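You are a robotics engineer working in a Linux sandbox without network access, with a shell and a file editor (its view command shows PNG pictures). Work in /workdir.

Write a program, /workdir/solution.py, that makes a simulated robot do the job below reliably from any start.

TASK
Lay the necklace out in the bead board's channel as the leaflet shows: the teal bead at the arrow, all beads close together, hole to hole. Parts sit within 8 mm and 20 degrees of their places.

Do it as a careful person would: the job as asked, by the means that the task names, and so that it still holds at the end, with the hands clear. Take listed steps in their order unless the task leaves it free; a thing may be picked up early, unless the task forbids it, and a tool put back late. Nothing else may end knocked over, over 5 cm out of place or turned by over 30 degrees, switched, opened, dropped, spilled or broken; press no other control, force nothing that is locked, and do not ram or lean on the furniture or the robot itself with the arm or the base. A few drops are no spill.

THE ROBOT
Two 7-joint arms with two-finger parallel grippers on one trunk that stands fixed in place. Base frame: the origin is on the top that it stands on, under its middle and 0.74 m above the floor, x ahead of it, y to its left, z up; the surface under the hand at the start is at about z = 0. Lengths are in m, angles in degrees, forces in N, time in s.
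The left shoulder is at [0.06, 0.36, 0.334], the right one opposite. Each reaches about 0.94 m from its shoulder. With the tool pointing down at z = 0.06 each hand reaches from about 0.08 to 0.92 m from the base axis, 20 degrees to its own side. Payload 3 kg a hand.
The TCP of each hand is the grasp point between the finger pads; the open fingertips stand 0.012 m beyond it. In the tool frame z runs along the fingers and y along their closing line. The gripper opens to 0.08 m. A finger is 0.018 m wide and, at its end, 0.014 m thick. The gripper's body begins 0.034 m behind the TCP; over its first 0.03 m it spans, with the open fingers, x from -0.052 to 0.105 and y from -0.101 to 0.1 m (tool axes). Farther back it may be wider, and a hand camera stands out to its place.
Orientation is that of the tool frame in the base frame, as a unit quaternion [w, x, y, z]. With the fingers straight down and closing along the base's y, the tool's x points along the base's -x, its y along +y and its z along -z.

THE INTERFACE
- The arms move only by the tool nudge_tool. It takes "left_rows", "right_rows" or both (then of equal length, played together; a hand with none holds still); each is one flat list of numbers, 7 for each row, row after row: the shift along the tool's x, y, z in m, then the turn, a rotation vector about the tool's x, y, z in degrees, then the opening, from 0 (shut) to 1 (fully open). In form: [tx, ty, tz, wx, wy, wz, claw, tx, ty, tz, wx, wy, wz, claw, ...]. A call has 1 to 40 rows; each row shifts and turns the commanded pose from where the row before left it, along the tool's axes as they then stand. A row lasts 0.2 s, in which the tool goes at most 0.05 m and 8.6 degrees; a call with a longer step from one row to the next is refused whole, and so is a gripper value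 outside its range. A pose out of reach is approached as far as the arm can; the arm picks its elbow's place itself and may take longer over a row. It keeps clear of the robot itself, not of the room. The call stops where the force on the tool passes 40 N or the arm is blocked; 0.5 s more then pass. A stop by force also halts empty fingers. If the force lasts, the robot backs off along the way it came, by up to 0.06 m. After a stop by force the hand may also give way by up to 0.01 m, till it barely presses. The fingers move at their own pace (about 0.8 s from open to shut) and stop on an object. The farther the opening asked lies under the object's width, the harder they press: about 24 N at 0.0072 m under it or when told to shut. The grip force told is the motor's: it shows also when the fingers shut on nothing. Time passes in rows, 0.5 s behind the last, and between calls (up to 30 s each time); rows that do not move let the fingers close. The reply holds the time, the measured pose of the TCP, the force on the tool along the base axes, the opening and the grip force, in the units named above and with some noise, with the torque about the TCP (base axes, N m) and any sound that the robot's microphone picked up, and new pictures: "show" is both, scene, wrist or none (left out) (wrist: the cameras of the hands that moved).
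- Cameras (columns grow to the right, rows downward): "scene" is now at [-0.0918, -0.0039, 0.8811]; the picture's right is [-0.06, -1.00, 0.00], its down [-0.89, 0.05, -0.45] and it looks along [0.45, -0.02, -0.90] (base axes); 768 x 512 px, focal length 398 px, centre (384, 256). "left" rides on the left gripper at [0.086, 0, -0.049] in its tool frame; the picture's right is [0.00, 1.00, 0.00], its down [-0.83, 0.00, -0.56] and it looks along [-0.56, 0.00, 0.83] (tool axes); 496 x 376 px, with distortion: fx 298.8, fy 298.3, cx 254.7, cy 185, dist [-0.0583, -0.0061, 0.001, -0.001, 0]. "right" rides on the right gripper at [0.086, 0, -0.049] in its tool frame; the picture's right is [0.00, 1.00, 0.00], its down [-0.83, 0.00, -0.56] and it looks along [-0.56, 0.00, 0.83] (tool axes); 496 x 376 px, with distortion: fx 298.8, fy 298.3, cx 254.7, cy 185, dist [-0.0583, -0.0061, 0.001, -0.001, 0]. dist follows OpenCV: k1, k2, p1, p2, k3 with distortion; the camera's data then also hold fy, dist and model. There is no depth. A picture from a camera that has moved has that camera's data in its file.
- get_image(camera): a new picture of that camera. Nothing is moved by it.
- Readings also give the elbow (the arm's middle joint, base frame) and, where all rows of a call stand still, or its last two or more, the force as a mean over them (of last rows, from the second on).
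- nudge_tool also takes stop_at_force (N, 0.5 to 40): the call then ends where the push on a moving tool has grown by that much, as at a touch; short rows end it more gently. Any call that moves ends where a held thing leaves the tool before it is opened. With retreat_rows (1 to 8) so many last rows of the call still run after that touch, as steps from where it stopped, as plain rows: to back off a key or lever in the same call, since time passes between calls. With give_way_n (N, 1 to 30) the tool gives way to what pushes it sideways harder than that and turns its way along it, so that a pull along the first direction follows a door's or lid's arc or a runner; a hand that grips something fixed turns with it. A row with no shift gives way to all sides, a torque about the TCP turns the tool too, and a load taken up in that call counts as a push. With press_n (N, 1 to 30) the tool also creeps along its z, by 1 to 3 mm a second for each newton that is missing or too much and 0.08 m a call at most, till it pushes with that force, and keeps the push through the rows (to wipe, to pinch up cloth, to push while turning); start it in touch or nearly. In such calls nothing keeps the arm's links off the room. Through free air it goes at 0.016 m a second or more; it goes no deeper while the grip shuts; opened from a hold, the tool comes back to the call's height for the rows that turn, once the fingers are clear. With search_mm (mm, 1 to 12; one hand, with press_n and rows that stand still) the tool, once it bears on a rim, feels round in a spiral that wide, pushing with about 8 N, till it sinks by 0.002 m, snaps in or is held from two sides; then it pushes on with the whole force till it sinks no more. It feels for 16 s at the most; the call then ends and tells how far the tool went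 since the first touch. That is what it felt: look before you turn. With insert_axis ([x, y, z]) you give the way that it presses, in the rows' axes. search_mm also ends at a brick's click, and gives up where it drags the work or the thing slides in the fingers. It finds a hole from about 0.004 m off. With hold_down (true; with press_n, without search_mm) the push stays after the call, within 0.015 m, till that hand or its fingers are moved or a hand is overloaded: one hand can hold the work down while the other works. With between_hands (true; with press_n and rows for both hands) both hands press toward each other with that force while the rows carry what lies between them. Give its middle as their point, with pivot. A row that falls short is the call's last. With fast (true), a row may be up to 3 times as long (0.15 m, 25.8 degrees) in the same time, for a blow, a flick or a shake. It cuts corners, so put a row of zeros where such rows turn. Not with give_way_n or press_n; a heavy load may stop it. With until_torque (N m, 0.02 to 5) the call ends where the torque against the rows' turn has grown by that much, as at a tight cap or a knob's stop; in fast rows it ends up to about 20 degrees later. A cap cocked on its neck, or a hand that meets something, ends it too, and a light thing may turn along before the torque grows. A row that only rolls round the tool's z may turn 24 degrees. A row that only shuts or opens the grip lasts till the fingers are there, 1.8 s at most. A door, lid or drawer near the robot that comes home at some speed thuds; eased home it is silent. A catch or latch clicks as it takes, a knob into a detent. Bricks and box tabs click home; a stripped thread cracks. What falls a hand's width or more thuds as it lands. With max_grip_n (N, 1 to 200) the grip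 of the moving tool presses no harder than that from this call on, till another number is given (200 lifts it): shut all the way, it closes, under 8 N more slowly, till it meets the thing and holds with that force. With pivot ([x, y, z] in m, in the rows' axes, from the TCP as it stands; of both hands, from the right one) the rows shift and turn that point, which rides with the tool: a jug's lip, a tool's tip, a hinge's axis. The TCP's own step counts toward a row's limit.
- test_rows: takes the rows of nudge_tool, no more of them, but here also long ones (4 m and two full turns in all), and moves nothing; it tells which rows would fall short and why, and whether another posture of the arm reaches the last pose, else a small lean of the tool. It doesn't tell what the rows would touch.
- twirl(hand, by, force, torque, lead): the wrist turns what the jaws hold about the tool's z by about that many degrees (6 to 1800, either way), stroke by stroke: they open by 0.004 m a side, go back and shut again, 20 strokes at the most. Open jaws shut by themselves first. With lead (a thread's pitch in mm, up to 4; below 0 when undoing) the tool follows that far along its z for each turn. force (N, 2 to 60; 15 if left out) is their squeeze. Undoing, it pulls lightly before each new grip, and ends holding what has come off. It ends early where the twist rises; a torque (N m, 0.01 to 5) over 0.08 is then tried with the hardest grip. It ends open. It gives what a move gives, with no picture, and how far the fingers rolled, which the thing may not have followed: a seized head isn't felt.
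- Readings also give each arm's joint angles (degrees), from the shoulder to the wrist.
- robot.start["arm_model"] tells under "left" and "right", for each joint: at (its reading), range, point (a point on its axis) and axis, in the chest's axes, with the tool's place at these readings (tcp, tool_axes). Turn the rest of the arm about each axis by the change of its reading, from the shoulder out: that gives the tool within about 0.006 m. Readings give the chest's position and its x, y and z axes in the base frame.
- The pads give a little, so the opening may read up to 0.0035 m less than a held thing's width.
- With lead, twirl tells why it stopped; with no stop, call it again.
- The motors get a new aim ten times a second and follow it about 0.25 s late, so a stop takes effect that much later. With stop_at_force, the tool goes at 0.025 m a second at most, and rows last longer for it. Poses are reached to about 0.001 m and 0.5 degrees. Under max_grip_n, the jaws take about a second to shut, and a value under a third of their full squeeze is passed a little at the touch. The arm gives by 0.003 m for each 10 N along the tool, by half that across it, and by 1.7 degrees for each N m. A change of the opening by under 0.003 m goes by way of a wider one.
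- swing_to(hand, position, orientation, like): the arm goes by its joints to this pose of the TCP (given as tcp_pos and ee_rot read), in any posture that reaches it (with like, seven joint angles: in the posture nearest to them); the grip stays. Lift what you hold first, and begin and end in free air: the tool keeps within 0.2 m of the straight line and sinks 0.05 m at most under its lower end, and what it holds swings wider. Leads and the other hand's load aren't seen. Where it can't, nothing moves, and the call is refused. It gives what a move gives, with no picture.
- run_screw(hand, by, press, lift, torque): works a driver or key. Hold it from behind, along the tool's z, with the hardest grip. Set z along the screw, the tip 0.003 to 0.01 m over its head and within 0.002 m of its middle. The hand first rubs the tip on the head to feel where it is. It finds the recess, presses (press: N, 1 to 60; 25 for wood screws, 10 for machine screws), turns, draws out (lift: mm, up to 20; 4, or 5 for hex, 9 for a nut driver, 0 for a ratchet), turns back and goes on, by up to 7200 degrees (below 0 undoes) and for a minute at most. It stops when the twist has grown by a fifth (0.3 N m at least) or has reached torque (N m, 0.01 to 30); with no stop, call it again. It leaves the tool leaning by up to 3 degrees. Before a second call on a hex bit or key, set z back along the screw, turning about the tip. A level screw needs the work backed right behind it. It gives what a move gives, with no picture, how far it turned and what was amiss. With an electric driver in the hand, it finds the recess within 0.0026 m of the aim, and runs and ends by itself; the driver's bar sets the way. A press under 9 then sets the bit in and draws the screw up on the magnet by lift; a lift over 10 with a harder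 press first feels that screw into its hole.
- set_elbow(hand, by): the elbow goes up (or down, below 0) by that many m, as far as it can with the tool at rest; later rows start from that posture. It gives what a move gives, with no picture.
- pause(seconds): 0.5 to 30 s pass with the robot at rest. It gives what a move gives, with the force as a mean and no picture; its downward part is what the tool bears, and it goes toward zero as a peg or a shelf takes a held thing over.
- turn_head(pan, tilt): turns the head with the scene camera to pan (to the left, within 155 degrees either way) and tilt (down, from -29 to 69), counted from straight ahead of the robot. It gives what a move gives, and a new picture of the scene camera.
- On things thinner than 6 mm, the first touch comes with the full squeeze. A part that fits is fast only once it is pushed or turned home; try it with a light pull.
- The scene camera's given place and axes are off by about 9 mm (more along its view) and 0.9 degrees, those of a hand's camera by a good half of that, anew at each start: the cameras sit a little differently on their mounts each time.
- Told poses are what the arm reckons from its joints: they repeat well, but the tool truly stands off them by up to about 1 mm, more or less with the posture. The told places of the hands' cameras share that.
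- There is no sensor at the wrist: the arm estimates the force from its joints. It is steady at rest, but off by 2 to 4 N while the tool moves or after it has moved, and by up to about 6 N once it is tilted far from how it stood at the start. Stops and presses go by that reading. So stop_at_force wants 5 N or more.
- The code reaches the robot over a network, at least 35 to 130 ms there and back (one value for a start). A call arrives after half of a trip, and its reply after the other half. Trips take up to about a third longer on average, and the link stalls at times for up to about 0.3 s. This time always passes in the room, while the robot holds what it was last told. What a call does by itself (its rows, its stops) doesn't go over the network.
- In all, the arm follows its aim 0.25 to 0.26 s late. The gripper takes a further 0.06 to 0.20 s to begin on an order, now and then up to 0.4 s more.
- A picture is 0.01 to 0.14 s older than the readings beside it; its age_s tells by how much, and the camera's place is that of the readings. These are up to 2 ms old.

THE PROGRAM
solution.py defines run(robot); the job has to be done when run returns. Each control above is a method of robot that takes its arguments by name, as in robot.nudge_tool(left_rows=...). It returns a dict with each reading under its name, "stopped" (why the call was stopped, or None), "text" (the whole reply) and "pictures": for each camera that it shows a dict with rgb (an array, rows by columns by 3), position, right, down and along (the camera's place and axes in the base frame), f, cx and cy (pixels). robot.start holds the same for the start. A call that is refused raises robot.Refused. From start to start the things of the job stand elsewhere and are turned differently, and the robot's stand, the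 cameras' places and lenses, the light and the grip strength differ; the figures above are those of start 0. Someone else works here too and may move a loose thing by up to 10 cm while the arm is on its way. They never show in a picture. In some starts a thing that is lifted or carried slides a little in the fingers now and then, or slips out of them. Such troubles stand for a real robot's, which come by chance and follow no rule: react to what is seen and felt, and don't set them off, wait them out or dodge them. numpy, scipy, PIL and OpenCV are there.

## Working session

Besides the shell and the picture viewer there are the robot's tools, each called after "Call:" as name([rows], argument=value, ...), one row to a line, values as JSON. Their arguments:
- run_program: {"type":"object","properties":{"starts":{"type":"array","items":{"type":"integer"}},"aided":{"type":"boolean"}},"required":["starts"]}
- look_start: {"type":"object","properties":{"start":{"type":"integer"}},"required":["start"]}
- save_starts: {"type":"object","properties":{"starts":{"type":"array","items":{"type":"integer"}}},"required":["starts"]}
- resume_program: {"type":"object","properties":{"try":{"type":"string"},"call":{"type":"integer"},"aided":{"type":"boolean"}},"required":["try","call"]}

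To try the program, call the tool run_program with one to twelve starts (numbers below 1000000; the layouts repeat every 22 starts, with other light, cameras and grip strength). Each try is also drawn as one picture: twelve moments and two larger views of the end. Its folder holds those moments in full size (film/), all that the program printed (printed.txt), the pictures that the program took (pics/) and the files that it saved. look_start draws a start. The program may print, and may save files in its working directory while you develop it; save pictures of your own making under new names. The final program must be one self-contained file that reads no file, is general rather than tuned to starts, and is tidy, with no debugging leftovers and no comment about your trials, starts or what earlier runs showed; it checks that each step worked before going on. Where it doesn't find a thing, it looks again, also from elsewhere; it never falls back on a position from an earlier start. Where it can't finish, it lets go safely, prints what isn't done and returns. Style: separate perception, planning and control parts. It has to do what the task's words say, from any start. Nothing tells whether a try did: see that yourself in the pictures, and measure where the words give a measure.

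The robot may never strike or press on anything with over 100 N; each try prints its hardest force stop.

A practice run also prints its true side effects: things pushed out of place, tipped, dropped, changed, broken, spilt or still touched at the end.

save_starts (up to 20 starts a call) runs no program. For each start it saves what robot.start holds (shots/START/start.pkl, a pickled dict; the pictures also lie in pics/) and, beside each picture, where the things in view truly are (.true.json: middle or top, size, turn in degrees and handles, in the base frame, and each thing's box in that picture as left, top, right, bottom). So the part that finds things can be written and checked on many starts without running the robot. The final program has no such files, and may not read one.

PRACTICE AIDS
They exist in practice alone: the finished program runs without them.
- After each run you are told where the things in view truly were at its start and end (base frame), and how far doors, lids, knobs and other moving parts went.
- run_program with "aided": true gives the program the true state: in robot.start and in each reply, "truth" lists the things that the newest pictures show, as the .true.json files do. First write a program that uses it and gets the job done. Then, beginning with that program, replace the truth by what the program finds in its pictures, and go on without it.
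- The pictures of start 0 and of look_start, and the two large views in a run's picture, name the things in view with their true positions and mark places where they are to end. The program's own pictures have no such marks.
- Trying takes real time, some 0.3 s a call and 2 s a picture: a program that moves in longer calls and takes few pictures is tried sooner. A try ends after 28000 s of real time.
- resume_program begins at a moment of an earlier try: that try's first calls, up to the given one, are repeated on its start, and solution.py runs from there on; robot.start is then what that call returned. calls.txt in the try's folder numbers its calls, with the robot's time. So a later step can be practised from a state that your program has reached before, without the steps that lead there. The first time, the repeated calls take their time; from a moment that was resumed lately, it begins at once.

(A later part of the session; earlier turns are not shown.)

```bash
cd /workdir && ls runs/015_start1 && wc -l runs/015_start*/log.txt && head -120 runs/015_start1/log.txt | cut -c1-220
```

```text
calls.pkl
calls.txt
film
film.png
log.txt
notes.pkl
pics
printed.txt
solution.py
  264 runs/015_start1/log.txt
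  245 runs/015_start16/log.txt
  509 total
[17 19] calibrated left Frame(origin=array([0.2776, 0.0771, 0.02  ]), yaw=np.float64(-86.29872512478961)) Camera(mount=array([-0.0009,  0.0015,  0.0182,  0.0105,  0.0046, -0.002 ]), cast=array([1.0226, 0.997 , 0.9804], d
[34 43] calibrated right Frame(origin=array([0.2771, 0.0782, 0.02  ]), yaw=np.float64(-86.34427894085327)) Camera(mount=array([-0.0023, -0.0023, -0.0019, -0.0031,  0.0006, -0.0033]), cast=array([1.0163, 0.9849, 0.9988], 
[61 77] survey 19 0 Frame(origin=array([0.2769, 0.0783, 0.02  ]), yaw=np.float64(-86.33332235620799)) Frame(origin=array([ 0.48 , -0.028,  0.   ]), yaw=3.5)
[66 92]   inspect teal r n1 sc 0.87 m 0.24 d(-1.2 -0.8 0.0) el 0 | err(-1.3 -2.5 1.0) yaw 0
[69 98]   inspect teal r n2 sc 0.76 m 0.22 d(0.4 1.7 -1.7) da 1 el 1 | err(-0.9 -0.7 -0.7) yaw 0
[70 98] MOVE the teal bead  r g0 r1 k0 a0 d8 [0.2561 0.2883 0.0303]
[73 103]   hover teal r n1 sc 0.84 m 0.12 d(0.2 0.2 0.0) da 2 el 1 | err(-0.8 -0.5 -0.7) yaw -0
[75 108]   shut -0.00030000000000000165 [ 1.2186 -0.5942 -0.6058]
[79 112]   board [0.2245 0.1862 0.    ] 0.0012292076846023292
[79 112]   held teal r n1 sc 0.66 m 0.19 d(-1.1 0.5 0.0) da 1 el 0 | err(-0.7 -0.7 -0.3) yaw -0
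[80 115]   down [-0.5, -1.4, 2.0]
[83 118]   check teal r n1 sc 0.80 m 0.20 d(0.5 -0.0 0.1) da 1 el 1 | err(-0.6 -1.2 0.2) yaw -0 | along 0.2 across 0.7 angle 1
[86 121]   inspect gold r n1 sc 0.86 m 0.12 d(-1.5 2.3 0.0) el 7 | err(-1.4 -0.6 -0.1) yaw 6
[89 125]   inspect gold r n2 sc 0.71 m 0.15 d(0.3 0.2 0.3) da 9 el 0 | err(-1.1 -0.5 0.1) yaw -0
[90 125] MOVE the gold bead on the right  r g0 r0 k0 a-2 d4 [0.3189 0.314  0.0266]
[93 129]   hover gold r n1 sc 0.90 m 0.18 d(-0.3 -0.2 0.0) da 6 el 1 | err(-1.4 -0.7 0.1) yaw 6
[95 134]   shut -0.00010000000000000286 [-0.4682  0.2598  0.586 ]
[99 138]   board [-0.0049 -0.1924  0.    ] 0.0127860793854353
[99 138]   held gold r n1 sc 0.73 m 0.19 d(-0.8 -0.7 0.0) da 0 el 0 | err(-0.6 -1.1 -0.4) yaw -1
[100 142]   down [1.5, -2.2, 1.5]
[103 145]   check gold r n1 sc 0.92 m 0.09 d(0.4 -0.6 0.4) da 2 el 1 | err(-1.0 -1.7 -0.3) yaw 2 | along 0.7 across 0.2 angle 2
[106 148]   inspect gold r n1 sc 0.84 m 0.12 d(-1.7 2.3 0.0) el 10 | err(-0.5 -0.3 -0.4) yaw 2
[109 152]   inspect gold r n2 sc 0.71 m 0.11 d(0.1 -0.3 0.4) da 11 el 0 | err(-0.5 -0.6 0.0) yaw 1
[110 152] MOVE the gold bead on the left  r g-5 r-5 k0 a-2 d4 [0.3186 0.2573 0.0263]
[113 155]   hover gold r n1 sc 0.84 m 0.15 d(-0.5 -0.3 0.0) da 6 el 4 | err(-1.0 -0.9 0.0) yaw 5
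[115 160]   shut -0.00010000000000000286 [-0.1694  0.4423  0.3396]
[119 167]   board [-0.1237  0.1046  0.    ] 0.046524839676294505
[119 167]   held gold r n1 sc 0.68 m 0.16 d(-0.9 0.5 0.0) da 1 el 0 | err(-0.6 -0.1 -0.8) yaw -0
[120 170]   down [1.5, -3.0, 2.2]
[123 173]   check gold r n1 sc 1.00 m 0.15 d(-0.1 -0.3 -0.2) da 3 el 1 | err(-1.5 -0.1 -0.3) yaw -4 | along -0.1 across -0.5 angle 3
[128 187]   inspect red l n1 sc 0.81 m 0.18 d(0.3 0.4 0.0) el 0 | err(-0.2 0.4 1.1) yaw 0
[131 190]   inspect red l n2 sc 0.80 m 0.22 d(-0.3 -1.6 -1.6) da 1 el 1 | err(-0.5 -1.2 -0.4) yaw 0
[132 190]   refused left True True left hand would fall short: row 7 (row 7: the arm would meet the robot's body; short by 0.004 m and 7.0 degrees; another posture of the arm reaches the last pose)
[133 190]   refused left True True left hand would fall short: row 7 (row 7: the arm would meet the robot's body; short by 0.004 m and 7.0 degrees; another posture of the arm reaches the last pose)
[134 190] MOVE the red bead on the right  l g-20 r-21 k0 a0 d3 [ 0.1733 -0.2742  0.03  ]
[137 194]   hover red l n1 sc 0.88 m 0.25 d(-0.3 -0.3 0.0) da 2 el 1 | err(-0.8 -1.4 -0.4) yaw 2
[139 198]   shut -0.00010000000000000286 [ 0.204  -0.9259 -0.2121]
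[143 205]   board [-0.0638 -0.743   0.    ] 0.04366747261263981
[143 205]   held red l n1 sc 0.68 m 0.34 d(-1.3 -1.2 -0.8) da 2 el 2 | err(-2.2 0.4 -1.5) yaw -1
[144 208]   down [1.2, -0.6, 1.9]
[147 211]   check red l n1 sc 0.96 m 0.28 d(1.9 -2.3 -0.4) da 0 el 0 | err(-0.6 -2.3 -0.1) yaw 0 | along 3.5 across -0.1 angle 0
[150 214]   inspect red l n2 sc 0.67 m 0.24 d(1.6 -1.7 -0.8) da 1 el 0 | err(-0.9 -1.7 -0.5) yaw -1
[156 234]   inspect red r n1 sc 0.77 m 0.04 d(-0.9 1.8 0.0) el 9 | err(-0.7 0.4 -1.1) yaw -0
[159 238]   inspect red r n2 sc 0.73 m 0.19 d(-0.2 -0.8 1.1) da 2 el 7 | err(-1.0 -0.4 0.1) yaw 0
[160 238] MOVE the red bead on the left  r g0 r7 k0 a0 d8 [0.268  0.3896 0.0271]
[163 241]   hover red r n1 sc 0.82 m 0.11 d(0.7 0.0 0.0) da 1 el 7 | err(-0.3 -0.4 0.1) yaw 0
[165 246]   shut -0.00040000000000000105 [ 0.376  -0.2798 -1.0531]
[169 250]   board [0.3982 0.5126 0.    ] -0.017803788321529623
[169 250]   held red r n1 sc 0.66 m 0.29 d(-1.1 -1.2 0.0) da 1 el 1 | err(-0.9 -1.2 -1.5) yaw 1
[170 254]   down [-0.1, -2.1, 1.7]
[173 257]   check red r n1 sc 0.82 m 0.14 d(0.3 0.1 0.3) da 3 el 2 | err(-1.1 -0.3 -0.1) yaw 1 | along 0.1 across -0.2 angle 3
[178 270]   inspect white l n1 sc 1.04 m 0.20 d(-1.0 0.4 0.0) el 1 | err(-1.2 -0.8 1.3) yaw -2
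[181 273]   inspect white l n2 sc 0.83 m 0.23 d(0.5 -1.2 -1.2) da 3 el 2 | err(-0.7 -2.0 0.2) yaw 0
[182 273] MOVE the white bead on the right  l g0 r2 k0 a-2 d6 [ 0.2373 -0.2125  0.0262]
[185 277]   hover white l n1 sc 1.03 m 0.20 d(0.2 -0.1 0.0) da 1 el 1 | err(-0.5 -2.2 0.2) yaw -0
[187 281]   shut -0.00030000000000000165 [-0.1105 -0.165  -0.0572]
[191 287]   board [-0.2991 -0.7009  0.    ] -0.004022342420896052
[191 287]   held white l n1 sc 0.56 m 0.14 d(-0.2 -2.3 0.0) da 2 el 2 | err(-1.2 -1.8 -0.9) yaw 0
[192 291]   down [1.0, -0.6, 2.2]
[195 294]   check white l n1 sc 0.93 m 0.25 d(2.0 -0.6 -0.3) da 3 el 2 | err(-0.8 -1.7 0.3) yaw 0 | along 4.1 across 0.0 angle 2
[201 311]   inspect white r n1 sc 0.92 m 0.24 d(-2.6 -1.8 0.0) el 2 | err(-2.6 -2.6 1.6) yaw -1
[206 320]   inspect white r n2 sc 0.86 m 0.20 d(1.6 1.8 -2.4) da 2 el 0 | err(-1.1 -0.8 -0.8) yaw -1
[207 320] MOVE the white bead on the left  r g0 r0 k0 a0 d8 [ 0.4359 -0.0238  0.0142]
[210 327]   hover white r n1 sc 0.96 m 0.26 d(0.2 -0.1 0.0) da 2 el 2 | err(-0.9 -0.9 -0.8) yaw -1
[212 331]   shut -0.00030000000000000165 [-0.0266 -0.3478 -0.2766]
[216 340]   board [0.0112 0.9117 0.    ] -0.03693377318677449
[216 340]   held white r n1 sc 0.64 m 0.25 d(-0.9 -0.2 0.0) da 6 el 6 | err(-0.6 -0.2 -0.3) yaw -2
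[217 344]   down [2.2, -3.1, 1.4]
[220 346]   check white r n1 sc 1.02 m 0.24 d(0.3 -1.8 -0.3) da 2 el 2 | err(-0.3 -0.9 0.3) yaw -0 | along -1.0 across -1.1 angle 2
[223 351]   inspect blue r n1 sc 0.88 m 0.25 d(-0.8 0.3 0.0) el 2 | err(-0.8 -0.9 -0.1) yaw 1
[226 354]   inspect blue r n2 sc 0.77 m 0.28 d(-0.4 0.2 -0.3) da 0 el 2 | err(-1.2 -0.7 -0.4) yaw 1
[227 354] MOVE the blue bead on the right  r g0 r2 k0 a0 d8 [ 0.4318 -0.2787  0.0146]
[230 360]   hover blue r n1 sc 0.88 m 0.24 d(0.5 -0.1 0.0) da 2 el 0 | err(-0.7 -0.8 -0.4) yaw -0
[232 364]   shut -0.00040000000000000105 [-0.5362  0.2988 -0.1756]
[236 372]   board [-0.0858 -0.3473  0.    ] -0.0468228320092976
[236 372]   held blue r n1 sc 0.70 m 0.24 d(-2.4 -0.2 0.0) da 6 el 5 | err(-0.9 -0.5 -0.8) yaw 2
[237 375]   down [0.8, -1.3, 0.6]
[240 378]   check blue r n1 sc 0.87 m 0.24 d(-0.4 0.8 0.1) da 4 el 3 | err(-0.4 -1.3 -0.2) yaw -2 | along 2.8 across 0.8 angle 5
[243 382]   inspect blue r n1 sc 0.63 m 0.06 d(-0.0 0.2 0.0) el 2 | err(0.4 -0.6 0.5) yaw 1
[246 386]   inspect blue r n2 sc 0.64 m 0.17 d(-1.0 -0.1 -1.1) da 2 el 1 | err(-0.6 -0.7 -0.6) yaw 0
[247 386] MOVE the blue bead on the left  r g-5 r-6 k0 a0 d6 [0.3184 0.3718 0.0264]
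[250 388]   hover blue r n1 sc 0.85 m 0.18 d(0.0 0.1 0.0) da 2 el 1 | err(-0.6 -0.6 -0.6) yaw 1
[252 393]   shut -9.99999999999994e-05 [0.0127 0.4466 0.9352]
[256 399]   board [-0.023   0.0759  0.    ] 0.03658780664727601
[256 399]   held blue r n1 sc 0.73 m 0.25 d(1.2 0.5 0.0) da 2 el 0 | err(1.3 0.7 1.0) yaw -1
[257 402]   down [1.2, -0.1, -0.4]
[260 405]   check blue r n1 sc 0.87 m 0.20 d(-0.6 -0.4 -0.1) da 3 el 2 | err(-0.3 -0.8 -0.2) yaw -0 | along -0.5 across -0.7 angle 3
[263 408]   inspect orange r n1 sc 0.70 m 0.04 d(-0.5 0.9 0.0) el 4 | err(-0.9 -0.1 -1.0) yaw 2
[266 414]   inspect orange r n2 sc 0.68 m 0.15 d(-0.1 0.0 0.3) da 4 el 0 | err(-1.0 -0.0 -0.7) yaw 1
[269 422] MOVE the orange bead on the right  l g-5 r-5 k20 a-5 d4 [0.3582 0.4831 0.0163]
[272 428]   hover orange l n1 sc 0.90 m 0.21 d(0.5 -1.1 0.0) da 1 el 0 | err(-0.5 -1.1 -0.7) yaw 0
[273 431] STOPPED stopped in row 11 (left hand): the force on the tool changed by as much as was asked; the commanded pose now lies on the row's line, as far along as the tool got
[273 431] TROUBLE the orange bead on the right Blocked("stopped in row 11 (left hand): the force on the tool changed by as much as was asked; the commanded pose now lies on the row's line, as far along as the tool got")
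[300 461] survey 19 9 Frame(origin=array([0.2783, 0.0779, 0.02  ]), yaw=np.float64(-86.31746365217148)) Frame(origin=array([ 0.48 , -0.028,  0.   ]), yaw=3.5)
[303 473]   inspect orange r n1 sc 0.69 m 0.00 d(-0.9 1.6 0.0) el 2 | err(-0.9 -0.0 -0.2) yaw 2
[306 479]   inspect orange r n2 sc 0.68 m 0.17 d(-0.1 0.0 -0.3) da 2 el 0 | err(-0.9 -0.0 -0.4) yaw 1
[309 487] MOVE the orange bead on the right  l g-5 r-5 k20 a-5 d4 [0.3583 0.4831 0.0166]
[312 493]   hover orange l n1 sc 0.89 m 0.21 d(0.6 -1.1 0.0) da 1 el 0 | err(-0.4 -1.2 -0.4) yaw 0
[313 496] STOPPED stopped in row 11 (left hand): the force on the tool changed by as much as was asked; the commanded pose now lies on the row's line, as far along as the tool got
[313 496] TROUBLE the orange bead on the right Blocked("stopped in row 11 (left hand): the force on the tool changed by as much as was asked; the commanded pose now lies on the row's line, as far along as the tool got")
[342 532] survey 19 9 Frame(origin=array([0.2787, 0.078 , 0.02  ]), yaw=np.float64(-86.35336603059137)) Frame(origin=array([ 0.48 , -0.028,  0.   ]), yaw=3.5)
[345 544]   inspect orange r n1 sc 0.69 m 0.00 d(-0.3 1.8 0.0) el 3 | err(-0.8 -0.0 0.1) yaw 2
[348 550]   inspect orange r n2 sc 0.69 m 0.16 d(-0.1 -0.0 -0.7) da 3 el 0 | err(-0.9 -0.1 -0.6) yaw 1
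[351 558] MOVE the orange bead on the right  l g-5 r-5 k20 a-5 d3 [0.3585 0.483  0.0179]
[354 563]   hover orange l n1 sc 0.89 m 0.20 d(0.6 -1.1 0.0) da 1 el 1 | err(-0.4 -1.2 -0.6) yaw 0
[355 566] STOPPED stopped in row 10 (left hand): the force on the tool changed by as much as was asked; the commanded pose now lies on the row's line, as far along as the tool got
[355 566] TROUBLE the orange bead on the right Blocked("stopped in row 10 (left hand): the force on the tool changed by as much as was asked; the commanded pose now lies on the row's line, as far along as the tool got")
[384 599] survey 19 9 Frame(origin=array([0.2784, 0.0783, 0.02  ]), yaw=np.float64(-86.37593165400534)) Frame(origin=array([ 0.48 , -0.028,  0.   ]), yaw=3.5)
[387 612]   inspect orange r n1 sc 0.68 m 0.02 d(-0.3 1.5 0.0) el 2 | err(-0.8 -0.0 -0.2) yaw 2
[390 618]   inspect orange r n2 sc 0.67 m 0.15 d(-0.1 0.0 -0.1) da 3 el 0 | err(-0.9 -0.0 -0.3) yaw 1
[393 626] MOVE the orange bead on the right  l g-5 r-5 k20 a-5 d4 [0.3583 0.4831 0.0167]
[396 631]   hover orange l n1 sc 0.89 m 0.17 d(1.4 -1.1 0.0) da 2 el 1 | err(0.4 -1.1 -0.3) yaw 1
[397 634] STOPPED stopped in row 11 (left hand): the force on the tool changed by as much as was asked; the commanded pose now lies on the row's line, as far along as the tool got
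[397 634] TROUBLE the orange bead on the right Blocked("stopped in row 11 (left hand): the force on the tool changed by as much as was asked; the commanded pose now lies on the row's line, as far along as the tool got")
[426 666] survey 19 9 Frame(origin=array([0.2788, 0.0784, 0.02  ]), yaw=np.float64(-86.37616381329394)) Frame(origin=array([ 0.48 , -0.028,  0.   ]), yaw=3.5)
[429 679]   inspect orange r n1 sc 0.67 m 0.01 d(-0.6 1.3 0.0) el 5 | err(-1.0 -0.0 0.2) yaw 2
[432 686]   inspect orange r n2 sc 0.68 m 0.14 d(-0.0 -0.1 -0.7) da 4 el 1 | err(-1.0 -0.1 -0.5) yaw 2
[435 693] MOVE the orange bead on the right  l g-5 r-6 k20 a-5 d4 [0.3582 0.4831 0.0166]
[438 699]   hover orange l n1 sc 0.87 m 0.16 d(0.6 -1.0 0.0) da 1 el 0 | err(-0.4 -1.1 -0.5) yaw 1
[439 702] STOPPED stopped in row 11 (left hand): the force on the tool changed by as much as was asked; the commanded pose now lies on the row's line, as far along as the tool got
```

```bash
cd /workdir && tail -n +135 runs/015_start1/log.txt | grep -v "survey\|STOPPED" | cut -c1-150 | tail -n 75
```

```text
[782 1242]   inspect purple l n2 sc 0.70 m 0.21 d(-0.1 -0.0 -0.0) da 2 el 0 | err(-0.9 -2.1 -0.1) yaw 0
[783 1242] MOVE the purple bead on the right  l g-15 r-15 k20 a5 d3 [ 0.2137 -0.3142  0.0279]
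[786 1245]   hover purple l n1 sc 0.88 m 0.17 d(0.0 0.6 0.0) da 3 el 2 | err(-0.9 -1.5 -0.1) yaw -3
[788 1249]   shut 0.000354368617593772 [0.5782 0.5672 0.7735]
[792 1255]   board [-0.0374 -0.1354  0.    ] -0.08150741938023032
[792 1255]   held purple l n1 sc 0.76 m 0.30 d(-0.8 -1.5 -1.2) da 1 el 1 | err(-0.3 -2.5 -0.3) yaw -1
[793 1259]   down [1.6, 0.1, 1.6]
[796 1262]   check purple l n1 sc 0.44 m 0.03 d(-2.4 0.2 -0.1) da 3 el 2 | err(-1.7 -2.0 0.6) yaw -3 | along -0.8 across 0.1 angle 3
[799 1267]   inspect purple l n2 sc 0.42 m 0.11 d(-1.8 0.1 -0.7) da 1 el 0 | err(-1.1 -2.1 0.0) yaw -1
[799 1267] TROUBLE the purple bead on the right Lost("a purple bead isn't where it was")
[829 1304]   inspect purple r n1 sc 0.65 m 0.00 d(-1.2 -1.5 0.0) el 2 | err(-1.1 -3.0 2.1) yaw -1
[832 1308]   inspect purple r n2 sc 0.67 m 0.14 d(-0.6 1.7 -2.3) da 2 el 1 | err(-1.8 -1.2 -0.3) yaw 0
[835 1312]   inspect purple r n1 sc 0.85 m 0.17 d(0.2 0.4 0.0) el 7 | err(-0.4 -0.7 -0.1) yaw -7
[838 1316]   inspect purple r n2 sc 0.83 m 0.26 d(-1.0 0.2 -0.5) da 10 el 0 | err(-1.4 -0.5 -0.6) yaw -0
[839 1316] MOVE the purple bead on the left  r g-10 r-10 k10 a0 d4 [0.2089 0.3726 0.0158]
[842 1319]   hover purple r n1 sc 0.87 m 0.20 d(-0.1 0.2 0.0) da 1 el 2 | err(-1.5 -0.2 -0.6) yaw 0
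[844 1323]   shut 0.0005295184828891485 [-0.2212  0.3676 -0.693 ]
[848 1328]   board [-1.5591  0.1665  0.    ] 0.041268853838090536
[848 1328]   held purple r n1 sc 0.68 m 0.20 d(-0.1 -0.1 0.3) da 1 el 0 | err(-1.8 -0.2 -0.9) yaw -0
[849 1331]   down [0.0, -3.5, 2.1]
[852 1334]   check purple r n1 sc 0.89 m 0.22 d(0.5 0.1 0.1) da 3 el 3 | err(-1.2 -0.0 0.6) yaw -1 | along 2.1 across 0.2 angle 3
[857 1346]   inspect black l n1 sc 0.84 m 0.04 d(0.1 -1.7 0.0) el 1 | err(-0.8 -2.8 -1.5) yaw 1
[860 1350]   inspect black l n2 sc 0.75 m 0.25 d(-0.2 0.7 1.0) da 1 el 0 | err(-1.1 -2.1 -0.5) yaw 0
[861 1350] MOVE the black bead on the right  l g0 r0 k0 a0 d3 [ 0.2519 -0.1481  0.0265]
[864 1353]   hover black l n1 sc 0.85 m 0.28 d(-0.2 0.4 0.0) da 0 el 0 | err(-1.3 -1.8 -0.5) yaw 1
[866 1358]   shut -0.00030000000000000165 [ 0.8616 -0.2772 -0.7109]
[870 1362]   board [ 0.1134 -1.4161  0.    ] -0.025011251483604724
[870 1362]   held black l n1 sc 0.60 m 0.14 d(-0.4 -1.4 0.0) da 1 el 1 | err(-1.6 -1.9 -0.9) yaw 1
[871 1366]   down [1.3, -0.1, 1.0]
[874 1369]   check black l n1 sc 0.77 m 0.21 d(1.3 0.1 0.6) da 4 el 2 | err(0.2 -2.2 0.0) yaw 1 | along 1.3 across -0.1 angle 3
[877 1372]   inspect black l n1 sc 0.66 m 0.01 d(-0.7 0.1 0.0) el 35 | err(-1.8 -0.5 -1.0) yaw 32
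[880 1375]   inspect black l n2 sc 0.64 m 0.18 d(0.0 -0.4 0.2) da 46 el 0 | err(-1.8 -0.9 -0.8) yaw -1
[881 1375] MOVE the black bead on the left  l g0 r0 k0 a-2 d3 [ 0.2048 -0.1295  0.0262]
[884 1382]   hover black l n1 sc 0.85 m 0.19 d(0.7 -0.7 0.0) da 2 el 0 | err(-1.0 -1.6 -0.8) yaw 1
[886 1386]   shut -3.469446951953614e-18 [ 0.3662 -0.1229 -0.2621]
[890 1391]   board [0.536  0.3186 0.    ] 0.0425789072841809
[890 1391]   held black l n1 sc 0.65 m 0.21 d(-1.1 -1.4 0.0) da 0 el 0 | err(-2.0 -1.5 -1.2) yaw 0
[891 1394]   down [1.8, 0.6, 0.4]
[894 1397]   check black l n1 sc 0.78 m 0.15 d(1.0 0.3 -0.2) da 2 el 0 | err(-0.1 -1.1 0.0) yaw -2 | along 2.5 across -0.0 angle 2
[897 1401]   inspect pink l n1 sc 0.73 m 0.06 d(-0.6 -1.4 0.0) el 2 | err(-1.3 -2.2 -0.5) yaw -0
[900 1406]   inspect pink l n2 sc 0.71 m 0.19 d(0.2 0.0 0.2) da 2 el 0 | err(-1.1 -2.2 -0.3) yaw 0
[901 1406] MOVE the pink bead on the right  l g0 r0 k10 a-5 d4 [ 0.424  -0.202   0.0152]
[904 1409]   hover pink l n1 sc 0.90 m 0.23 d(-0.0 0.0 0.0) da 0 el 0 | err(-1.2 -2.2 -0.3) yaw 0
[906 1413]   shut 0.00014694053128814707 [-0.3323  0.323   0.0996]
[910 1419]   board [-0.3121 -0.4377  0.    ] -0.02065425343819527
[910 1419]   held pink l n1 sc 0.53 m 0.19 d(5.7 4.1 0.0) da 28 el 24 | err(6.2 3.7 0.0) yaw -27
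[911 1423]   down [1.4, 0.5, 1.6]
[914 1426]   check pink l n1 sc 0.93 m 0.21 d(-0.5 -0.1 -0.1) da 9 el 4 | along 0.6 across -0.1 angle 9
[917 1430]   inspect pink l n1 sc 0.71 m 0.05 d(-1.1 -0.5 0.0) el 9 | err(0.1 -1.1 -0.0) yaw 4
[920 1436]   inspect pink l n2 sc 0.75 m 0.23 d(-0.0 -0.1 0.0) da 10 el 0 | err(0.0 -1.2 0.0) yaw 0
[921 1436] MOVE the pink bead on the left  l g0 r0 k0 a0 d4 [0.509  0.3778 0.0155]
[924 1438]   hover pink l n1 sc 0.93 m 0.29 d(-0.1 -0.1 0.0) da 0 el 1 | err(-0.1 -1.3 0.0) yaw 1
[926 1443]   shut -0.0001999999999999988 [0.3605 0.1106 0.2682]
[930 1451]   board [0.3834 0.3205 0.    ] 0.04499294193173853
[930 1451]   held pink l n1 sc 0.62 m 0.12 d(-0.4 -1.3 0.0) da 8 el 6 | err(1.6 -1.7 0.0) yaw 5
[931 1455]   down [1.5, 0.2, -0.2]
[934 1458]   check pink l n1 sc 0.93 m 0.25 d(-1.3 -0.4 -0.4) da 1 el 0 | err(-0.3 -1.9 0.5) yaw -1 | along 0.3 across 0.1 angle 1
[937 1460]   review pink l n1 sc 0.99 m 0.25 d(0.4 -0.0 0.0) da 1 el 2 | err(0.1 -1.9 0.5) yaw -0 | along 0.7 across 0.1 angle 2
[940 1462]   review black l n1 sc 0.42 m 0.01 d(-0.7 0.0 0.0) da 5 el 1 | along 1.7 across 0.1 angle 3
[945 1472]   review purple r n1 sc 0.65 m 0.04 d(-0.2 -1.6 0.0) da 3 el 3 | err(-1.4 -1.6 0.6) yaw 2 | along 1.2 across -0.1 angle 3
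[950 1484]   review green r n1 sc 0.83 m 0.23 d(-1.8 0.5 0.0) da 0 el 0 | err(-1.8 -2.0 0.1) yaw -1 | along -0.4 across -0.1 angle 0
[955 1495]   review orange r n1 sc 0.69 m 0.04 d(0.2 -1.0 0.0) da 3 el 2 | err(-1.2 -0.9 -0.3) yaw 0 | along -2.2 across 0.2 angle 3
[958 1496]   review blue r n1 sc 0.59 m 0.05 d(-0.6 -1.3 0.0) da 6 el 3 | err(-0.9 -1.0 -0.2) yaw -0 | along -1.9 across -0.1 angle 3
[961 1498]   review white r n1 sc 0.68 m 0.08 d(-0.3 -0.9 0.0) da 6 el 6 | err(-0.6 -0.8 0.3) yaw 4 | along -1.4 across 0.1 angle 8
[964 1500]   review red r n1 sc 0.62 m 0.07 d(-0.3 -1.7 0.0) da 2 el 2 | err(-0.4 -0.1 -0.1) yaw -3 | along -0.8 across 0.3 angle 2
[967 1505]   review gold r n1 sc 0.66 m 0.06 d(-0.5 -1.5 0.0) da 5 el 1 | err(-1.0 -0.6 -0.3) yaw 2 | along -0.5 across 0.8 angle 3
[970 1507]   review teal r n1 sc 0.77 m 0.19 d(-0.5 -2.0 0.0) da 2 el 0 | err(-1.0 -1.2 0.2) yaw 1 | along 0.5 across -0.6 angle 1
[973 1509]   review gold r n1 sc 0.65 m 0.04 d(-0.1 -1.2 0.0) da 6 el 5 | err(-2.1 -1.0 0.7) yaw -1 | along 0.2 across -0.6 angle 5
[976 1511]   review red r n1 sc 0.72 m 0.14 d(0.0 0.9 0.0) da 1 el 1 | err(-0.8 -0.9 -0.5) yaw -2 | along 1.1 across 0.2 angle 2
[979 1513]   review white r n1 sc 0.70 m 0.01 d(-1.7 1.6 0.0) da 3 el 1 | err(-1.5 -1.1 0.3) yaw -2 | along 0.8 across 0.1 angle 1
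[982 1518]   review blue r n1 sc 0.84 m 0.21 d(-0.3 -0.2 0.0) da 2 el 4 | err(-0.8 -1.4 -0.2) yaw -4 | along 1.1 across 1.1 angle 6
[985 1522]   review green r n1 sc 0.91 m 0.29 d(-1.2 0.8 0.0) da 3 el 2 | err(-1.3 -0.9 0.1) yaw -2 | along 0.0 across 0.7 angle 3
[988 1526]   review purple r n1 sc 0.64 m 0.00 d(-0.5 0.2 0.0) da 69 el 47 | err(-2.3 -1.0 -0.3) yaw 60 | along -1.7 across 1.3 angle 70
[991 1528]   review black r n1 sc 0.55 m 0.08 d(-2.0 1.3 0.0) da 82 el 59 | err(-1.8 -1.0 0.0) yaw -76 | along -1.4 across 1.0 angle 82
[994 1530]   review pink r n1 sc 0.62 m 0.01 d(-0.7 0.6 0.0) da 3 el 2 | along -0.5 across 0.2 angle 6
```

```bash
cd /workdir && grep "MOVE\|TROUBLE\|check\|review\|refused\|shut" runs/015_start16/log.txt | cut -c1-150 
```

```text
[70 92] MOVE the teal bead  r g0 r0 k0 a0 d8 [0.1304 0.1446 0.0173]
[75 99]   shut -0.0005000000000000004 [-0.5649  0.3824 -0.4292]
[83 110]   check teal r n1 sc 0.85 m 0.21 d(0.5 -3.5 -0.6) da 2 el 1 | err(-1.6 -0.9 0.2) yaw 1 | along 3.3 across 0.3 angle 1
[96 136] MOVE the gold bead on the right  r g0 r-7 k0 a-5 d4 [0.3185 0.2118 0.0257]
[101 144]   shut -0.00010000000000000286 [ 0.2507 -0.1163 -0.1985]
[109 154]   check gold r n1 sc 0.98 m 0.23 d(-0.5 -0.1 0.3) da 7 el 7 | err(-1.3 -0.5 -0.3) yaw 1 | along 3.0 across 0.2 angle 8
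[116 160] MOVE the gold bead on the left  r g0 r0 k0 a0 d4 [0.3184 0.1611 0.0261]
[121 168]   shut -0.00010000000000000286 [0.1471 0.3391 0.228 ]
[129 181]   check gold r n1 sc 1.00 m 0.16 d(0.9 0.2 -0.1) da 1 el 1 | err(-1.0 1.0 0.7) yaw -0 | along 1.0 across -0.4 angle 1
[136 192] MOVE the red bead on the right  r g40 r39 k0 a0 d4 [ 0.2175 -0.4553  0.0185]
[141 198]   shut -0.00020000000000000226 [ 0.067  -0.0043  0.3977]
[149 211]   check red r n1 sc 0.62 m 0.05 d(-2.1 1.1 -0.8) da 2 el 1 | err(-1.4 -0.6 -0.1) yaw 2 | along 1.1 across 0.3 angle 1
[156 218] MOVE the red bead on the left  r g0 r-1 k0 a0 d6 [0.2685 0.2452 0.0262]
[161 225]   shut -0.00040000000000000105 [-0.4001  0.2496 -0.4494]
[164 230] TROUBLE the red bead on the left Blocked('stopped in row 11 (right hand): the held thing left the tool; the commanded pose is now the measur
[202 282] MOVE the red bead on the left  r g0 r-3 k0 a0 d8 [0.2572 0.198  0.0277]
[207 289]   shut -0.00040000000000000105 [0.2741 0.0647 0.8756]
[215 301]   check red r n1 sc 0.92 m 0.24 d(0.5 -0.2 -0.8) da 1 el 0 | err(-1.0 0.9 -0.1) yaw 0 | along 1.5 across -0.6 angle 1
[225 323] MOVE the white bead on the right  l g0 r1 k0 a0 d6 [ 0.3185 -0.2578  0.0259]
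[230 330]   shut -0.00010000000000000286 [0.1605 0.1383 1.1136]
[238 343]   check white l n1 sc 0.95 m 0.21 d(0.8 -0.6 -1.0) da 3 el 2 | err(-0.5 -1.3 0.3) yaw 1 | along 1.9 across 0.3 angle 3
[245 350] MOVE the white bead on the left  l g0 r0 k0 a-2 d6 [ 0.3676 -0.2133  0.0256]
[250 356]   shut -0.00010000000000000286 [ 0.2047  0.2568 -0.0998]
[258 367]   check white l n1 sc 0.94 m 0.23 d(-0.6 -0.5 -0.1) da 4 el 3 | err(-1.0 -0.4 0.3) yaw -1 | along 1.7 across -0.4 angle 4
[265 373] MOVE the blue bead on the right  l g-5 r-4 k0 a0 d4 [ 0.368  -0.3554  0.0276]
[270 380]   shut -0.0001999999999999988 [-0.2787 -0.173   0.0411]
[278 392]   check blue l n1 sc 0.82 m 0.22 d(1.2 -0.2 0.3) da 3 el 2 | err(-0.3 -1.5 -0.2) yaw -0 | along 3.3 across 0.5 angle 3
[288 414] MOVE the blue bead on the left  r g0 r-2 k0 a0 d6 [0.3183 0.2727 0.0259]
[293 422]   shut 0.0 [-0.3448  0.0529  0.771 ]
[301 433]   check blue r n1 sc 0.89 m 0.23 d(-0.8 -0.9 -1.4) da 2 el 1 | err(-0.6 0.4 -0.2) yaw 1 | along -0.2 across -0.6 angle 2
[308 442] MOVE the orange bead on the right  r g-5 r-10 k0 a0 d4 [0.3169 0.3518 0.0268]
[313 449]   shut -0.00030000000000000165 [-0.4287 -0.4092  0.3329]
[321 462]   check orange r n1 sc 0.95 m 0.22 d(-1.8 1.1 -0.5) da 5 el 3 | err(-0.5 0.2 -0.3) yaw 1 | along 1.5 across 0.4 angle 5
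[331 484] MOVE the orange bead on the left  r g0 r-1 k0 a0 d6 [0.4294 0.1137 0.0152]
[336 495]   shut -0.00030000000000000165 [ 0.3619 -0.1919 -0.447 ]
[344 508]   check orange r n1 sc 0.89 m 0.21 d(-2.1 -0.6 -0.6) da 3 el 2 | err(-1.4 -0.4 -0.3) yaw -0 | along -1.6 across -0.5 angle 3
[353 524] MOVE the green bead on the right  l g0 r0 k0 a0 d6 [ 0.1811 -0.1973  0.0149]
[358 532]   shut -0.0001999999999999988 [-0.8574 -0.3119  0.5277]
[366 542]   check green l n1 sc 0.80 m 0.18 d(1.2 -0.0 -0.8) da 2 el 0 | err(-0.5 -1.0 0.1) yaw 0 | along 1.7 across -0.1 angle 2
[373 549] MOVE the green bead on the left  l g0 r-2 k0 a0 d6 [0.4729 0.3118 0.0148]
[378 556]   shut -0.0001999999999999988 [ 0.7033  0.213  -0.5372]
[386 568]   check green l n1 sc 0.80 m 0.19 d(-1.3 0.3 0.0) da 1 el 1 | err(-0.9 -0.9 0.1) yaw -1 | along -0.7 across -0.1 angle 1
[398 591] MOVE the purple bead on the right  r g0 r-1 k0 a0 d6 [ 0.4617 -0.3176  0.0142]
[403 598]   shut -9.99999999999994e-05 [-0.503  -0.1454 -0.0194]
[411 610]   check purple r n1 sc 0.86 m 0.17 d(-1.3 0.0 -0.1) da 1 el 1 | err(-0.8 0.1 0.6) yaw -1 | along 1.1 across -0.1 angle 2
[418 617] MOVE the purple bead on the left  r g-15 r-16 k10 a-2 d3 [0.16   0.2393 0.0165]
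[423 623]   shut 0.0001295288908404607 [-0.0874 -1.454   0.1209]
[431 635]   check purple r n1 sc 0.84 m 0.17 d(-1.1 0.0 -0.7) da 3 el 3 | err(0.3 -0.5 0.6) yaw -2 | along -1.3 across 0.3 angle 4
[440 651] MOVE the black bead on the right  l g0 r3 k0 a0 d4 [ 0.2672 -0.1919  0.0259]
[445 662]   shut -0.00010000000000000286 [-0.3144  0.4933 -0.437 ]
[453 671]   check black l n1 sc 0.65 m 0.07 d(2.7 0.6 0.5) da 13 el 12 | along 2.2 across 0.4 angle 12
[463 681] MOVE the black bead on the left  l g0 r2 k0 a0 d4 [ 0.4417 -0.0506  0.0149]
[468 691]   shut -0.00010000000000000286 [-0.0156  0.4481  0.0037]
[476 701]   check black l n1 sc 0.65 m 0.11 d(1.6 0.5 -0.2) da 18 el 18 | err(0.7 -0.9 0.0) yaw -2 | along 1.8 across 0.5 angle 18
[494 727] MOVE the pink bead on the right  r g-10 r-9 k10 a-5 d3 [ 0.5266 -0.2922  0.0149]
[499 737]   shut -0.0006529865956192461 [ 0.3643  0.6014 -0.0813]
[507 750]   check pink r n1 sc 0.94 m 0.20 d(-2.7 -0.3 -0.1) da 9 el 1 | along -1.9 across -0.2 angle 9
[517 761] MOVE the pink bead on the right  r g0 r3 k0 a-5 d4 [ 0.3586 -0.0936  0.0325]
[522 769]   shut 0.0 [0.0419 0.0669 0.181 ]
[530 778]   check pink r n1 sc 0.92 m 0.24 d(1.0 -0.1 -0.1) da 3 el 3 | along 3.2 across -0.1 angle 3
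[533 781] TROUBLE the pink bead on the left Lost("a pink bead isn't where it was")
[566 831] TROUBLE the pink bead on the left Blocked('no hand can take a pink bead')
[599 882] TROUBLE the pink bead on the left Blocked('no hand can take a pink bead')
[633 938] TROUBLE the pink bead on the left Blocked('no hand can take a pink bead')
[666 985] TROUBLE the pink bead on the left Blocked('no hand can take a pink bead')
[699 1031] TROUBLE the pink bead on the left Blocked('no hand can take a pink bead')
[733 1082] TROUBLE the pink bead on the left Blocked('no hand can take a pink bead')
[766 1129] TROUBLE the pink bead on the left Blocked('no hand can take a pink bead')
[803 1186] TROUBLE the pink bead on the left Blocked('no hand can take a pink bead')
[838 1235] TROUBLE the pink bead on the left Blocked('no hand can take a pink bead')
[870 1283]   review black r n1 sc 0.71 m 0.20 d(-0.6 0.9 0.0) da 10 el 1 | err(-1.9 -0.3 -0.8) yaw 2 | along 1.1 across 0.6 angle 2
[875 1294]   review purple r n1 sc 0.65 m 0.04 d(-0.1 -0.4 0.0) da 4 el 0 | err(0.2 -0.8 0.6) yaw 1 | along -0.7 across 0.4 angle 0
[880 1304]   review green r n1 sc 0.60 m 0.05 d(-0.5 -0.7 0.0) da 6 el 3 | err(-0.4 -1.5 0.1) yaw 3 | along -0.4 across -0.9 angle 4
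[885 1314]   review orange r n1 sc 0.66 m 0.02 d(0.3 -1.4 0.0) da 5 el 6 | err(-1.2 -1.8 -0.3) yaw 3 | along -0.7 across -1.3 angle 7
[890 1324]   review blue r n1 sc 0.62 m 0.07 d(-1.6 -1.3 0.0) da 14 el 12 | err(-1.3 -0.9 -0.2) yaw 5 | along -1.0 across -0.9 angle 14
[895 1333]   review white r n1 sc 0.64 m 0.05 d(-1.8 -1.6 0.0) da 8 el 4 | err(-0.7 -1.1 0.3) yaw -4 | along -0.4 across -1.3 angle 7
[900 1343]   review red r n1 sc 0.64 m 0.04 d(-1.6 -3.6 0.0) da 12 el 11 | err(-0.6 -0.7 -0.1) yaw 1 | along -1.1 across -1.4 angle 12
[905 1353]   review gold r n1 sc 0.76 m 0.13 d(-1.3 -2.6 0.0) da 11 el 11 | err(-2.3 -0.6 0.7) yaw 6 | along -0.6 across -0.3 angle 12
[910 1362]   review teal r n1 sc 0.77 m 0.22 d(-0.0 1.2 0.0) da 3 el 0 | err(-1.6 -0.3 -0.4) yaw 1 | along 1.2 across 0.7 angle 5
[915 1371]   review gold r n1 sc 0.67 m 0.08 d(-1.4 1.6 0.0) da 8 el 1 | err(-2.8 -0.9 0.7) yaw 1 | along 0.6 across -0.1 angle 1
[920 1379]   review red r n1 sc 0.75 m 0.13 d(-0.6 -0.1 0.0) da 4 el 2 | err(-1.0 -1.6 -0.1) yaw -0 | along 1.1 across 0.2 angle 3
[925 1388]   review white r n1 sc 0.78 m 0.12 d(-1.7 1.3 0.0) da 7 el 4 | err(-2.2 -0.1 0.3) yaw -5 | along 0.7 across 0.3 angle 4
[930 1396]   review blue r n1 sc 0.56 m 0.05 d(-3.6 1.3 0.0) da 1 el 1 | err(-1.9 -1.2 -0.2) yaw 2 | along 0.3 across -0.0 angle 2
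[935 1404]   review orange r n1 sc 0.68 m 0.04 d(-1.3 -1.0 0.0) da 3 el 5 | err(-1.8 -0.8 -0.3) yaw 3 | along 0.7 across -0.0 angle 8
[940 1412]   review green r n1 sc 0.66 m 0.10 d(-2.8 -0.2 0.0) da 5 el 5 | err(-1.3 -1.2 0.1) yaw 2 | along -0.3 across -0.6 angle 5
[945 1420]   review purple r n1 sc 0.58 m 0.02 d(-3.8 -0.4 0.0) da 86 el 52 | err(-2.6 -1.4 0.6) yaw -85 | along -2.6 across -0.2 angle 87
[950 1428]   review black r n1 sc 0.87 m 0.30 d(-4.2 1.4 0.0) da 61 el 51 | along -2.3 across 0.8 angle 60
[955 1438]   review pink r n1 sc 0.97 m 0.30 d(0.4 -0.5 0.0) da 1 el 2 | along 3.2 across -0.0 angle 3
```

View /workdir/runs/015_start1/film.png

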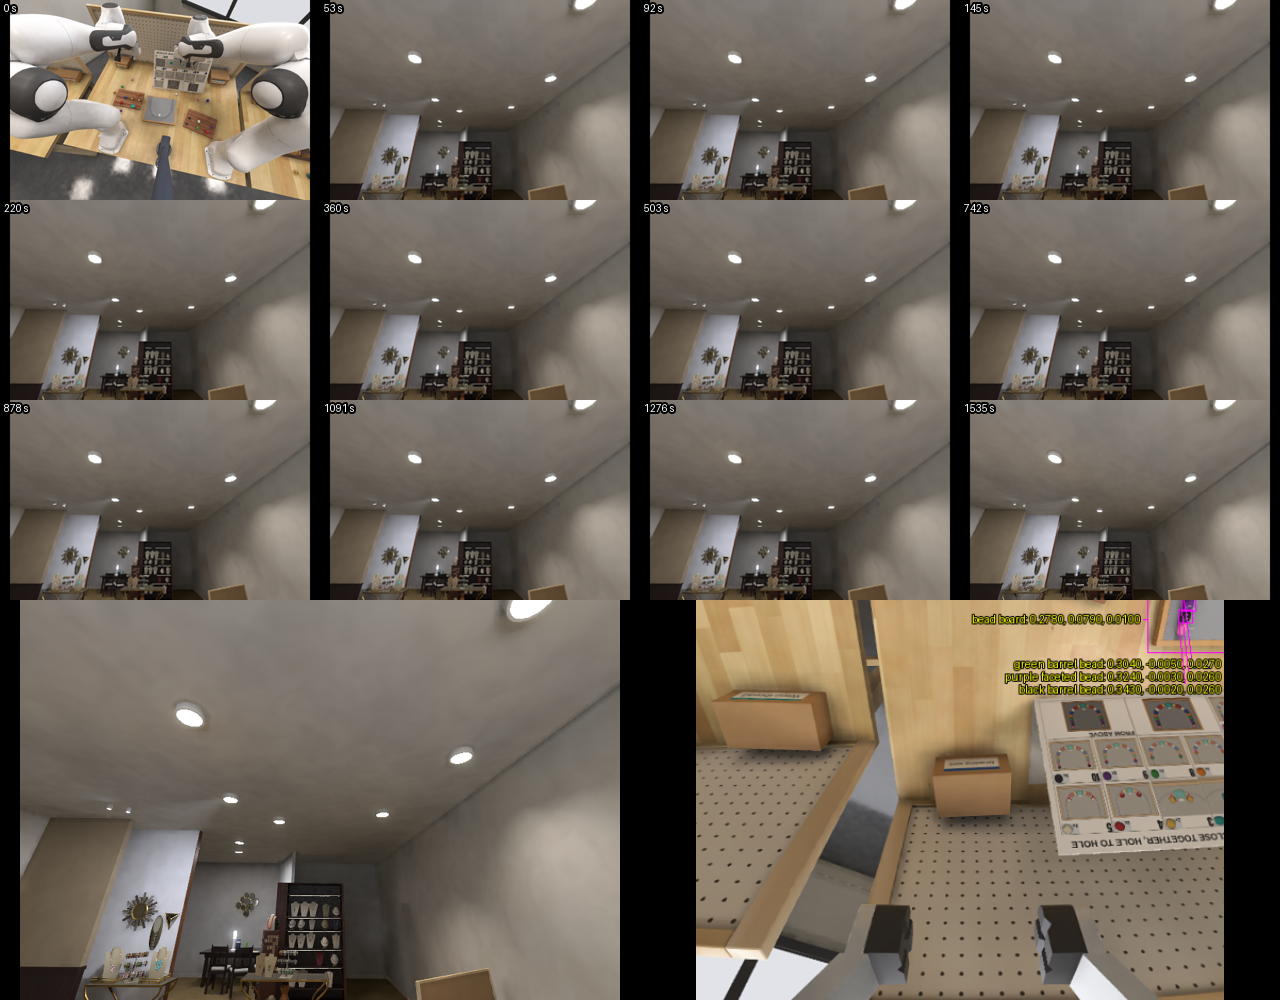

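```bash
cd /workdir && cat dev/lib.py util.py && sed -n 128,150p runs/015_start1/log.txt | cut -c1-170 | head -3; grep -n "pink" runs/015_start16/log.txt | cut -c1-170 | head -24
```

```text
import sys,glob,os; sys.path.insert(0,'/workdir')
from util import *
for f in sorted(glob.glob('/workdir/src/*.py')): exec(compile(open(f).read(),f,'exec'))
def mkview(l,cams):
    h=l['hand']; st=l['state']
    if h=='scene': return View(l['pic'],cams[h])
    q=st[h+'_ee_rot']
    return View(l['pic'],cams[h],Pose(np.array(st[h+'_tcp_pos']),Rotation.from_quat([*q[1:],q[0]]).as_matrix()),st[h+'_opening'])
def calls(run):
    out=[]
    with open(f'/workdir/runs/{run}/calls.pkl','rb') as f:
        while True:
            try: c=pickle.load(f)
            except (EOFError,pickle.UnpicklingError): break
            out.append(c)
    return out
def pic(c,cam=None):
    P=c[2]['pictures']; p=P[cam or next(iter(P))]
    return dict(p,rgb=cv2.imdecode(p['rgb'],1))
import pickle, json, numpy as np, cv2
def load(s): return pickle.load(open(f'/workdir/shots/{s}/start.pkl','rb'))
def truth(s,c='scene'): return json.load(open(f'/workdir/shots/{s}/pics/000_{c}.true.json'))['things']
def save(n,im): cv2.imwrite('/workdir/v/'+n, im[...,::-1] if im.ndim==3 else im)
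def grid(ims,n):
    ims=list(ims)
    while len(ims)%n: ims.append(ims[0]*0)
    return np.vstack([np.hstack(ims[i:i+n]) for i in range(0,len(ims),n)])
def up(im,f): return cv2.resize(im,None,fx=f,fy=f,interpolation=cv2.INTER_CUBIC)
from scipy.spatial.transform import Rotation as Rot
class Cam:
    def __init__(s,p,corr=None):
        s.rgb=p['rgb']; s.o=np.array(p['position'],float)
        M=np.array([p['right'],p['down'],p['along']],float).T
        u,_,v=np.linalg.svd(M); s.R=u@v
        if corr is not None:
            s.o=s.o+s.R@corr[:3]; s.R=s.R@Rot.from_rotvec(corr[3:6]).as_matrix()
        s.f=np.array([p['f'],p.get('fy',p['f'])]); s.c=np.array([p['cx'],p['cy']]); s.k=np.array(p.get('dist',[0]*5),float)
    def proj(s,P):
        X=(np.asarray(P)-s.o)@s.R; x=X[...,0]/X[...,2]; y=X[...,1]/X[...,2]
        r=x*x+y*y; k=s.k; g=1+r*(k[0]+r*(k[1]+r*k[4]))
        return np.stack([x*g+2*k[2]*x*y+k[3]*(r+2*x*x),y*g+k[2]*(r+2*y*y)+2*k[3]*x*y],-1)*s.f+s.c
    def ray(s,uv):
        d=(np.asarray(uv,float)-s.c)/s.f; x,y=d[...,0],d[...,1]; k=s.k
        for i in range(10):
            r=x*x+y*y; g=1+r*(k[0]+r*(k[1]+r*k[4]))
            x,y=(d[...,0]-2*k[2]*x*y-k[3]*(r+2*x*x))/g,(d[...,1]-k[2]*(r+2*y*y)-2*k[3]*x*y)/g
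        v=np.stack([x,y,np.ones_like(x)],-1)@s.R.T
        return v/np.linalg.norm(v,axis=-1,keepdims=True)
    def onz(s,uv,z):
        d=s.ray(uv); return s.o+d*((z-s.o[2])/d[...,2:])
    def sample(s,P):
        uv=s.proj(P).astype(np.float32)
        return cv2.remap(s.rgb,uv[...,0],uv[...,1],cv2.INTER_CUBIC)
[483 775] TROUBLE the orange bead on the right Blocked("stopped in row 11 (left hand): the force on the tool changed by as much as was asked; the commanded pose now lies 
[510 803] survey 19 9 Frame(origin=array([0.2786, 0.078 , 0.02  ]), yaw=np.float64(-86.40348870408522)) Frame(origin=array([ 0.48 , -0.028,  0.   ]), yaw=3.5)
[513 817]   inspect orange r n1 sc 0.69 m 0.01 d(-0.5 1.2 0.0) el 66 | err(-1.1 -0.3 -0.3) yaw -39
170:[490 721]   inspect pink r n1 sc 0.90 m 0.21 d(0.6 -0.6 0.0) el 0
171:[493 727]   inspect pink r n2 sc 0.68 m 0.17 d(0.2 -0.1 -0.0) da 1 el 1
172:[494 727] MOVE the pink bead on the right  r g-10 r-9 k10 a-5 d3 [ 0.5266 -0.2922  0.0149]
173:[497 732]   hover pink r n1 sc 0.95 m 0.20 d(-0.2 0.3 0.0) da 0 el 1
176:[503 744]   held pink r n1 sc 0.74 m 0.36 d(-6.2 0.8 0.0) da 8 el 1
178:[507 750]   check pink r n1 sc 0.94 m 0.20 d(-2.7 -0.3 -0.1) da 9 el 1 | along -1.9 across -0.2 angle 9
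179:[510 754]   inspect pink r n2 sc 0.61 m 0.22 d(-3.2 -0.5 -0.6) da 9 el 1
180:[513 758]   inspect pink r n1 sc 0.96 m 0.20 d(0.2 0.2 0.0) da 2 el 2
181:[516 761]   inspect pink r n2 sc 0.66 m 0.24 d(-0.0 0.0 0.0) da 0 el 3
182:[517 761] MOVE the pink bead on the right  r g0 r3 k0 a-5 d4 [ 0.3586 -0.0936  0.0325]
183:[520 765]   hover pink r n1 sc 0.92 m 0.20 d(-0.2 0.0 0.0) da 1 el 2
186:[526 772]   held pink r n1 sc 0.65 m 0.13 d(0.4 -0.5 0.0) da 2 el 2
188:[530 778]   check pink r n1 sc 0.92 m 0.24 d(1.0 -0.1 -0.1) da 3 el 3 | along 3.2 across -0.1 angle 3
189:[533 781]   inspect pink r n1 sc 0.09 m 0.01 d(2.9 -9.1 0.0) el 37
190:[533 781] TROUBLE the pink bead on the left Lost("a pink bead isn't where it was")
192:[563 824]   inspect pink l n1 sc 0.65 m 0.06 d(0.0 -1.1 0.0) el 4 | err(-2.5 -1.1 0.6) yaw -3
193:[566 831]   inspect pink l n2 sc 0.62 m 0.12 d(1.1 0.2 -1.2) da 2 el 4
194:[566 831] TROUBLE the pink bead on the left Blocked('no hand can take a pink bead')
196:[596 874]   inspect pink r n1 sc 0.65 m 0.03 d(-0.7 0.8 0.0) el 4 | err(-3.3 0.0 0.6) yaw -3
197:[599 882]   inspect pink r n2 sc 0.64 m 0.11 d(1.7 -0.0 -1.8) da 5 el 0 | err(-1.6 -0.0 -1.2) yaw -2
198:[599 882] TROUBLE the pink bead on the left Blocked('no hand can take a pink bead')
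200:[630 932]   inspect pink l n1 sc 0.76 m 0.14 d(0.8 -0.9 0.0) el 1 | err(-1.7 -1.1 -0.3) yaw 1
201:[633 938]   inspect pink l n2 sc 0.55 m 0.16 d(0.2 0.2 -0.0) da 1 el 1
202:[633 938] TROUBLE the pink bead on the left Blocked('no hand can take a pink bead')
```

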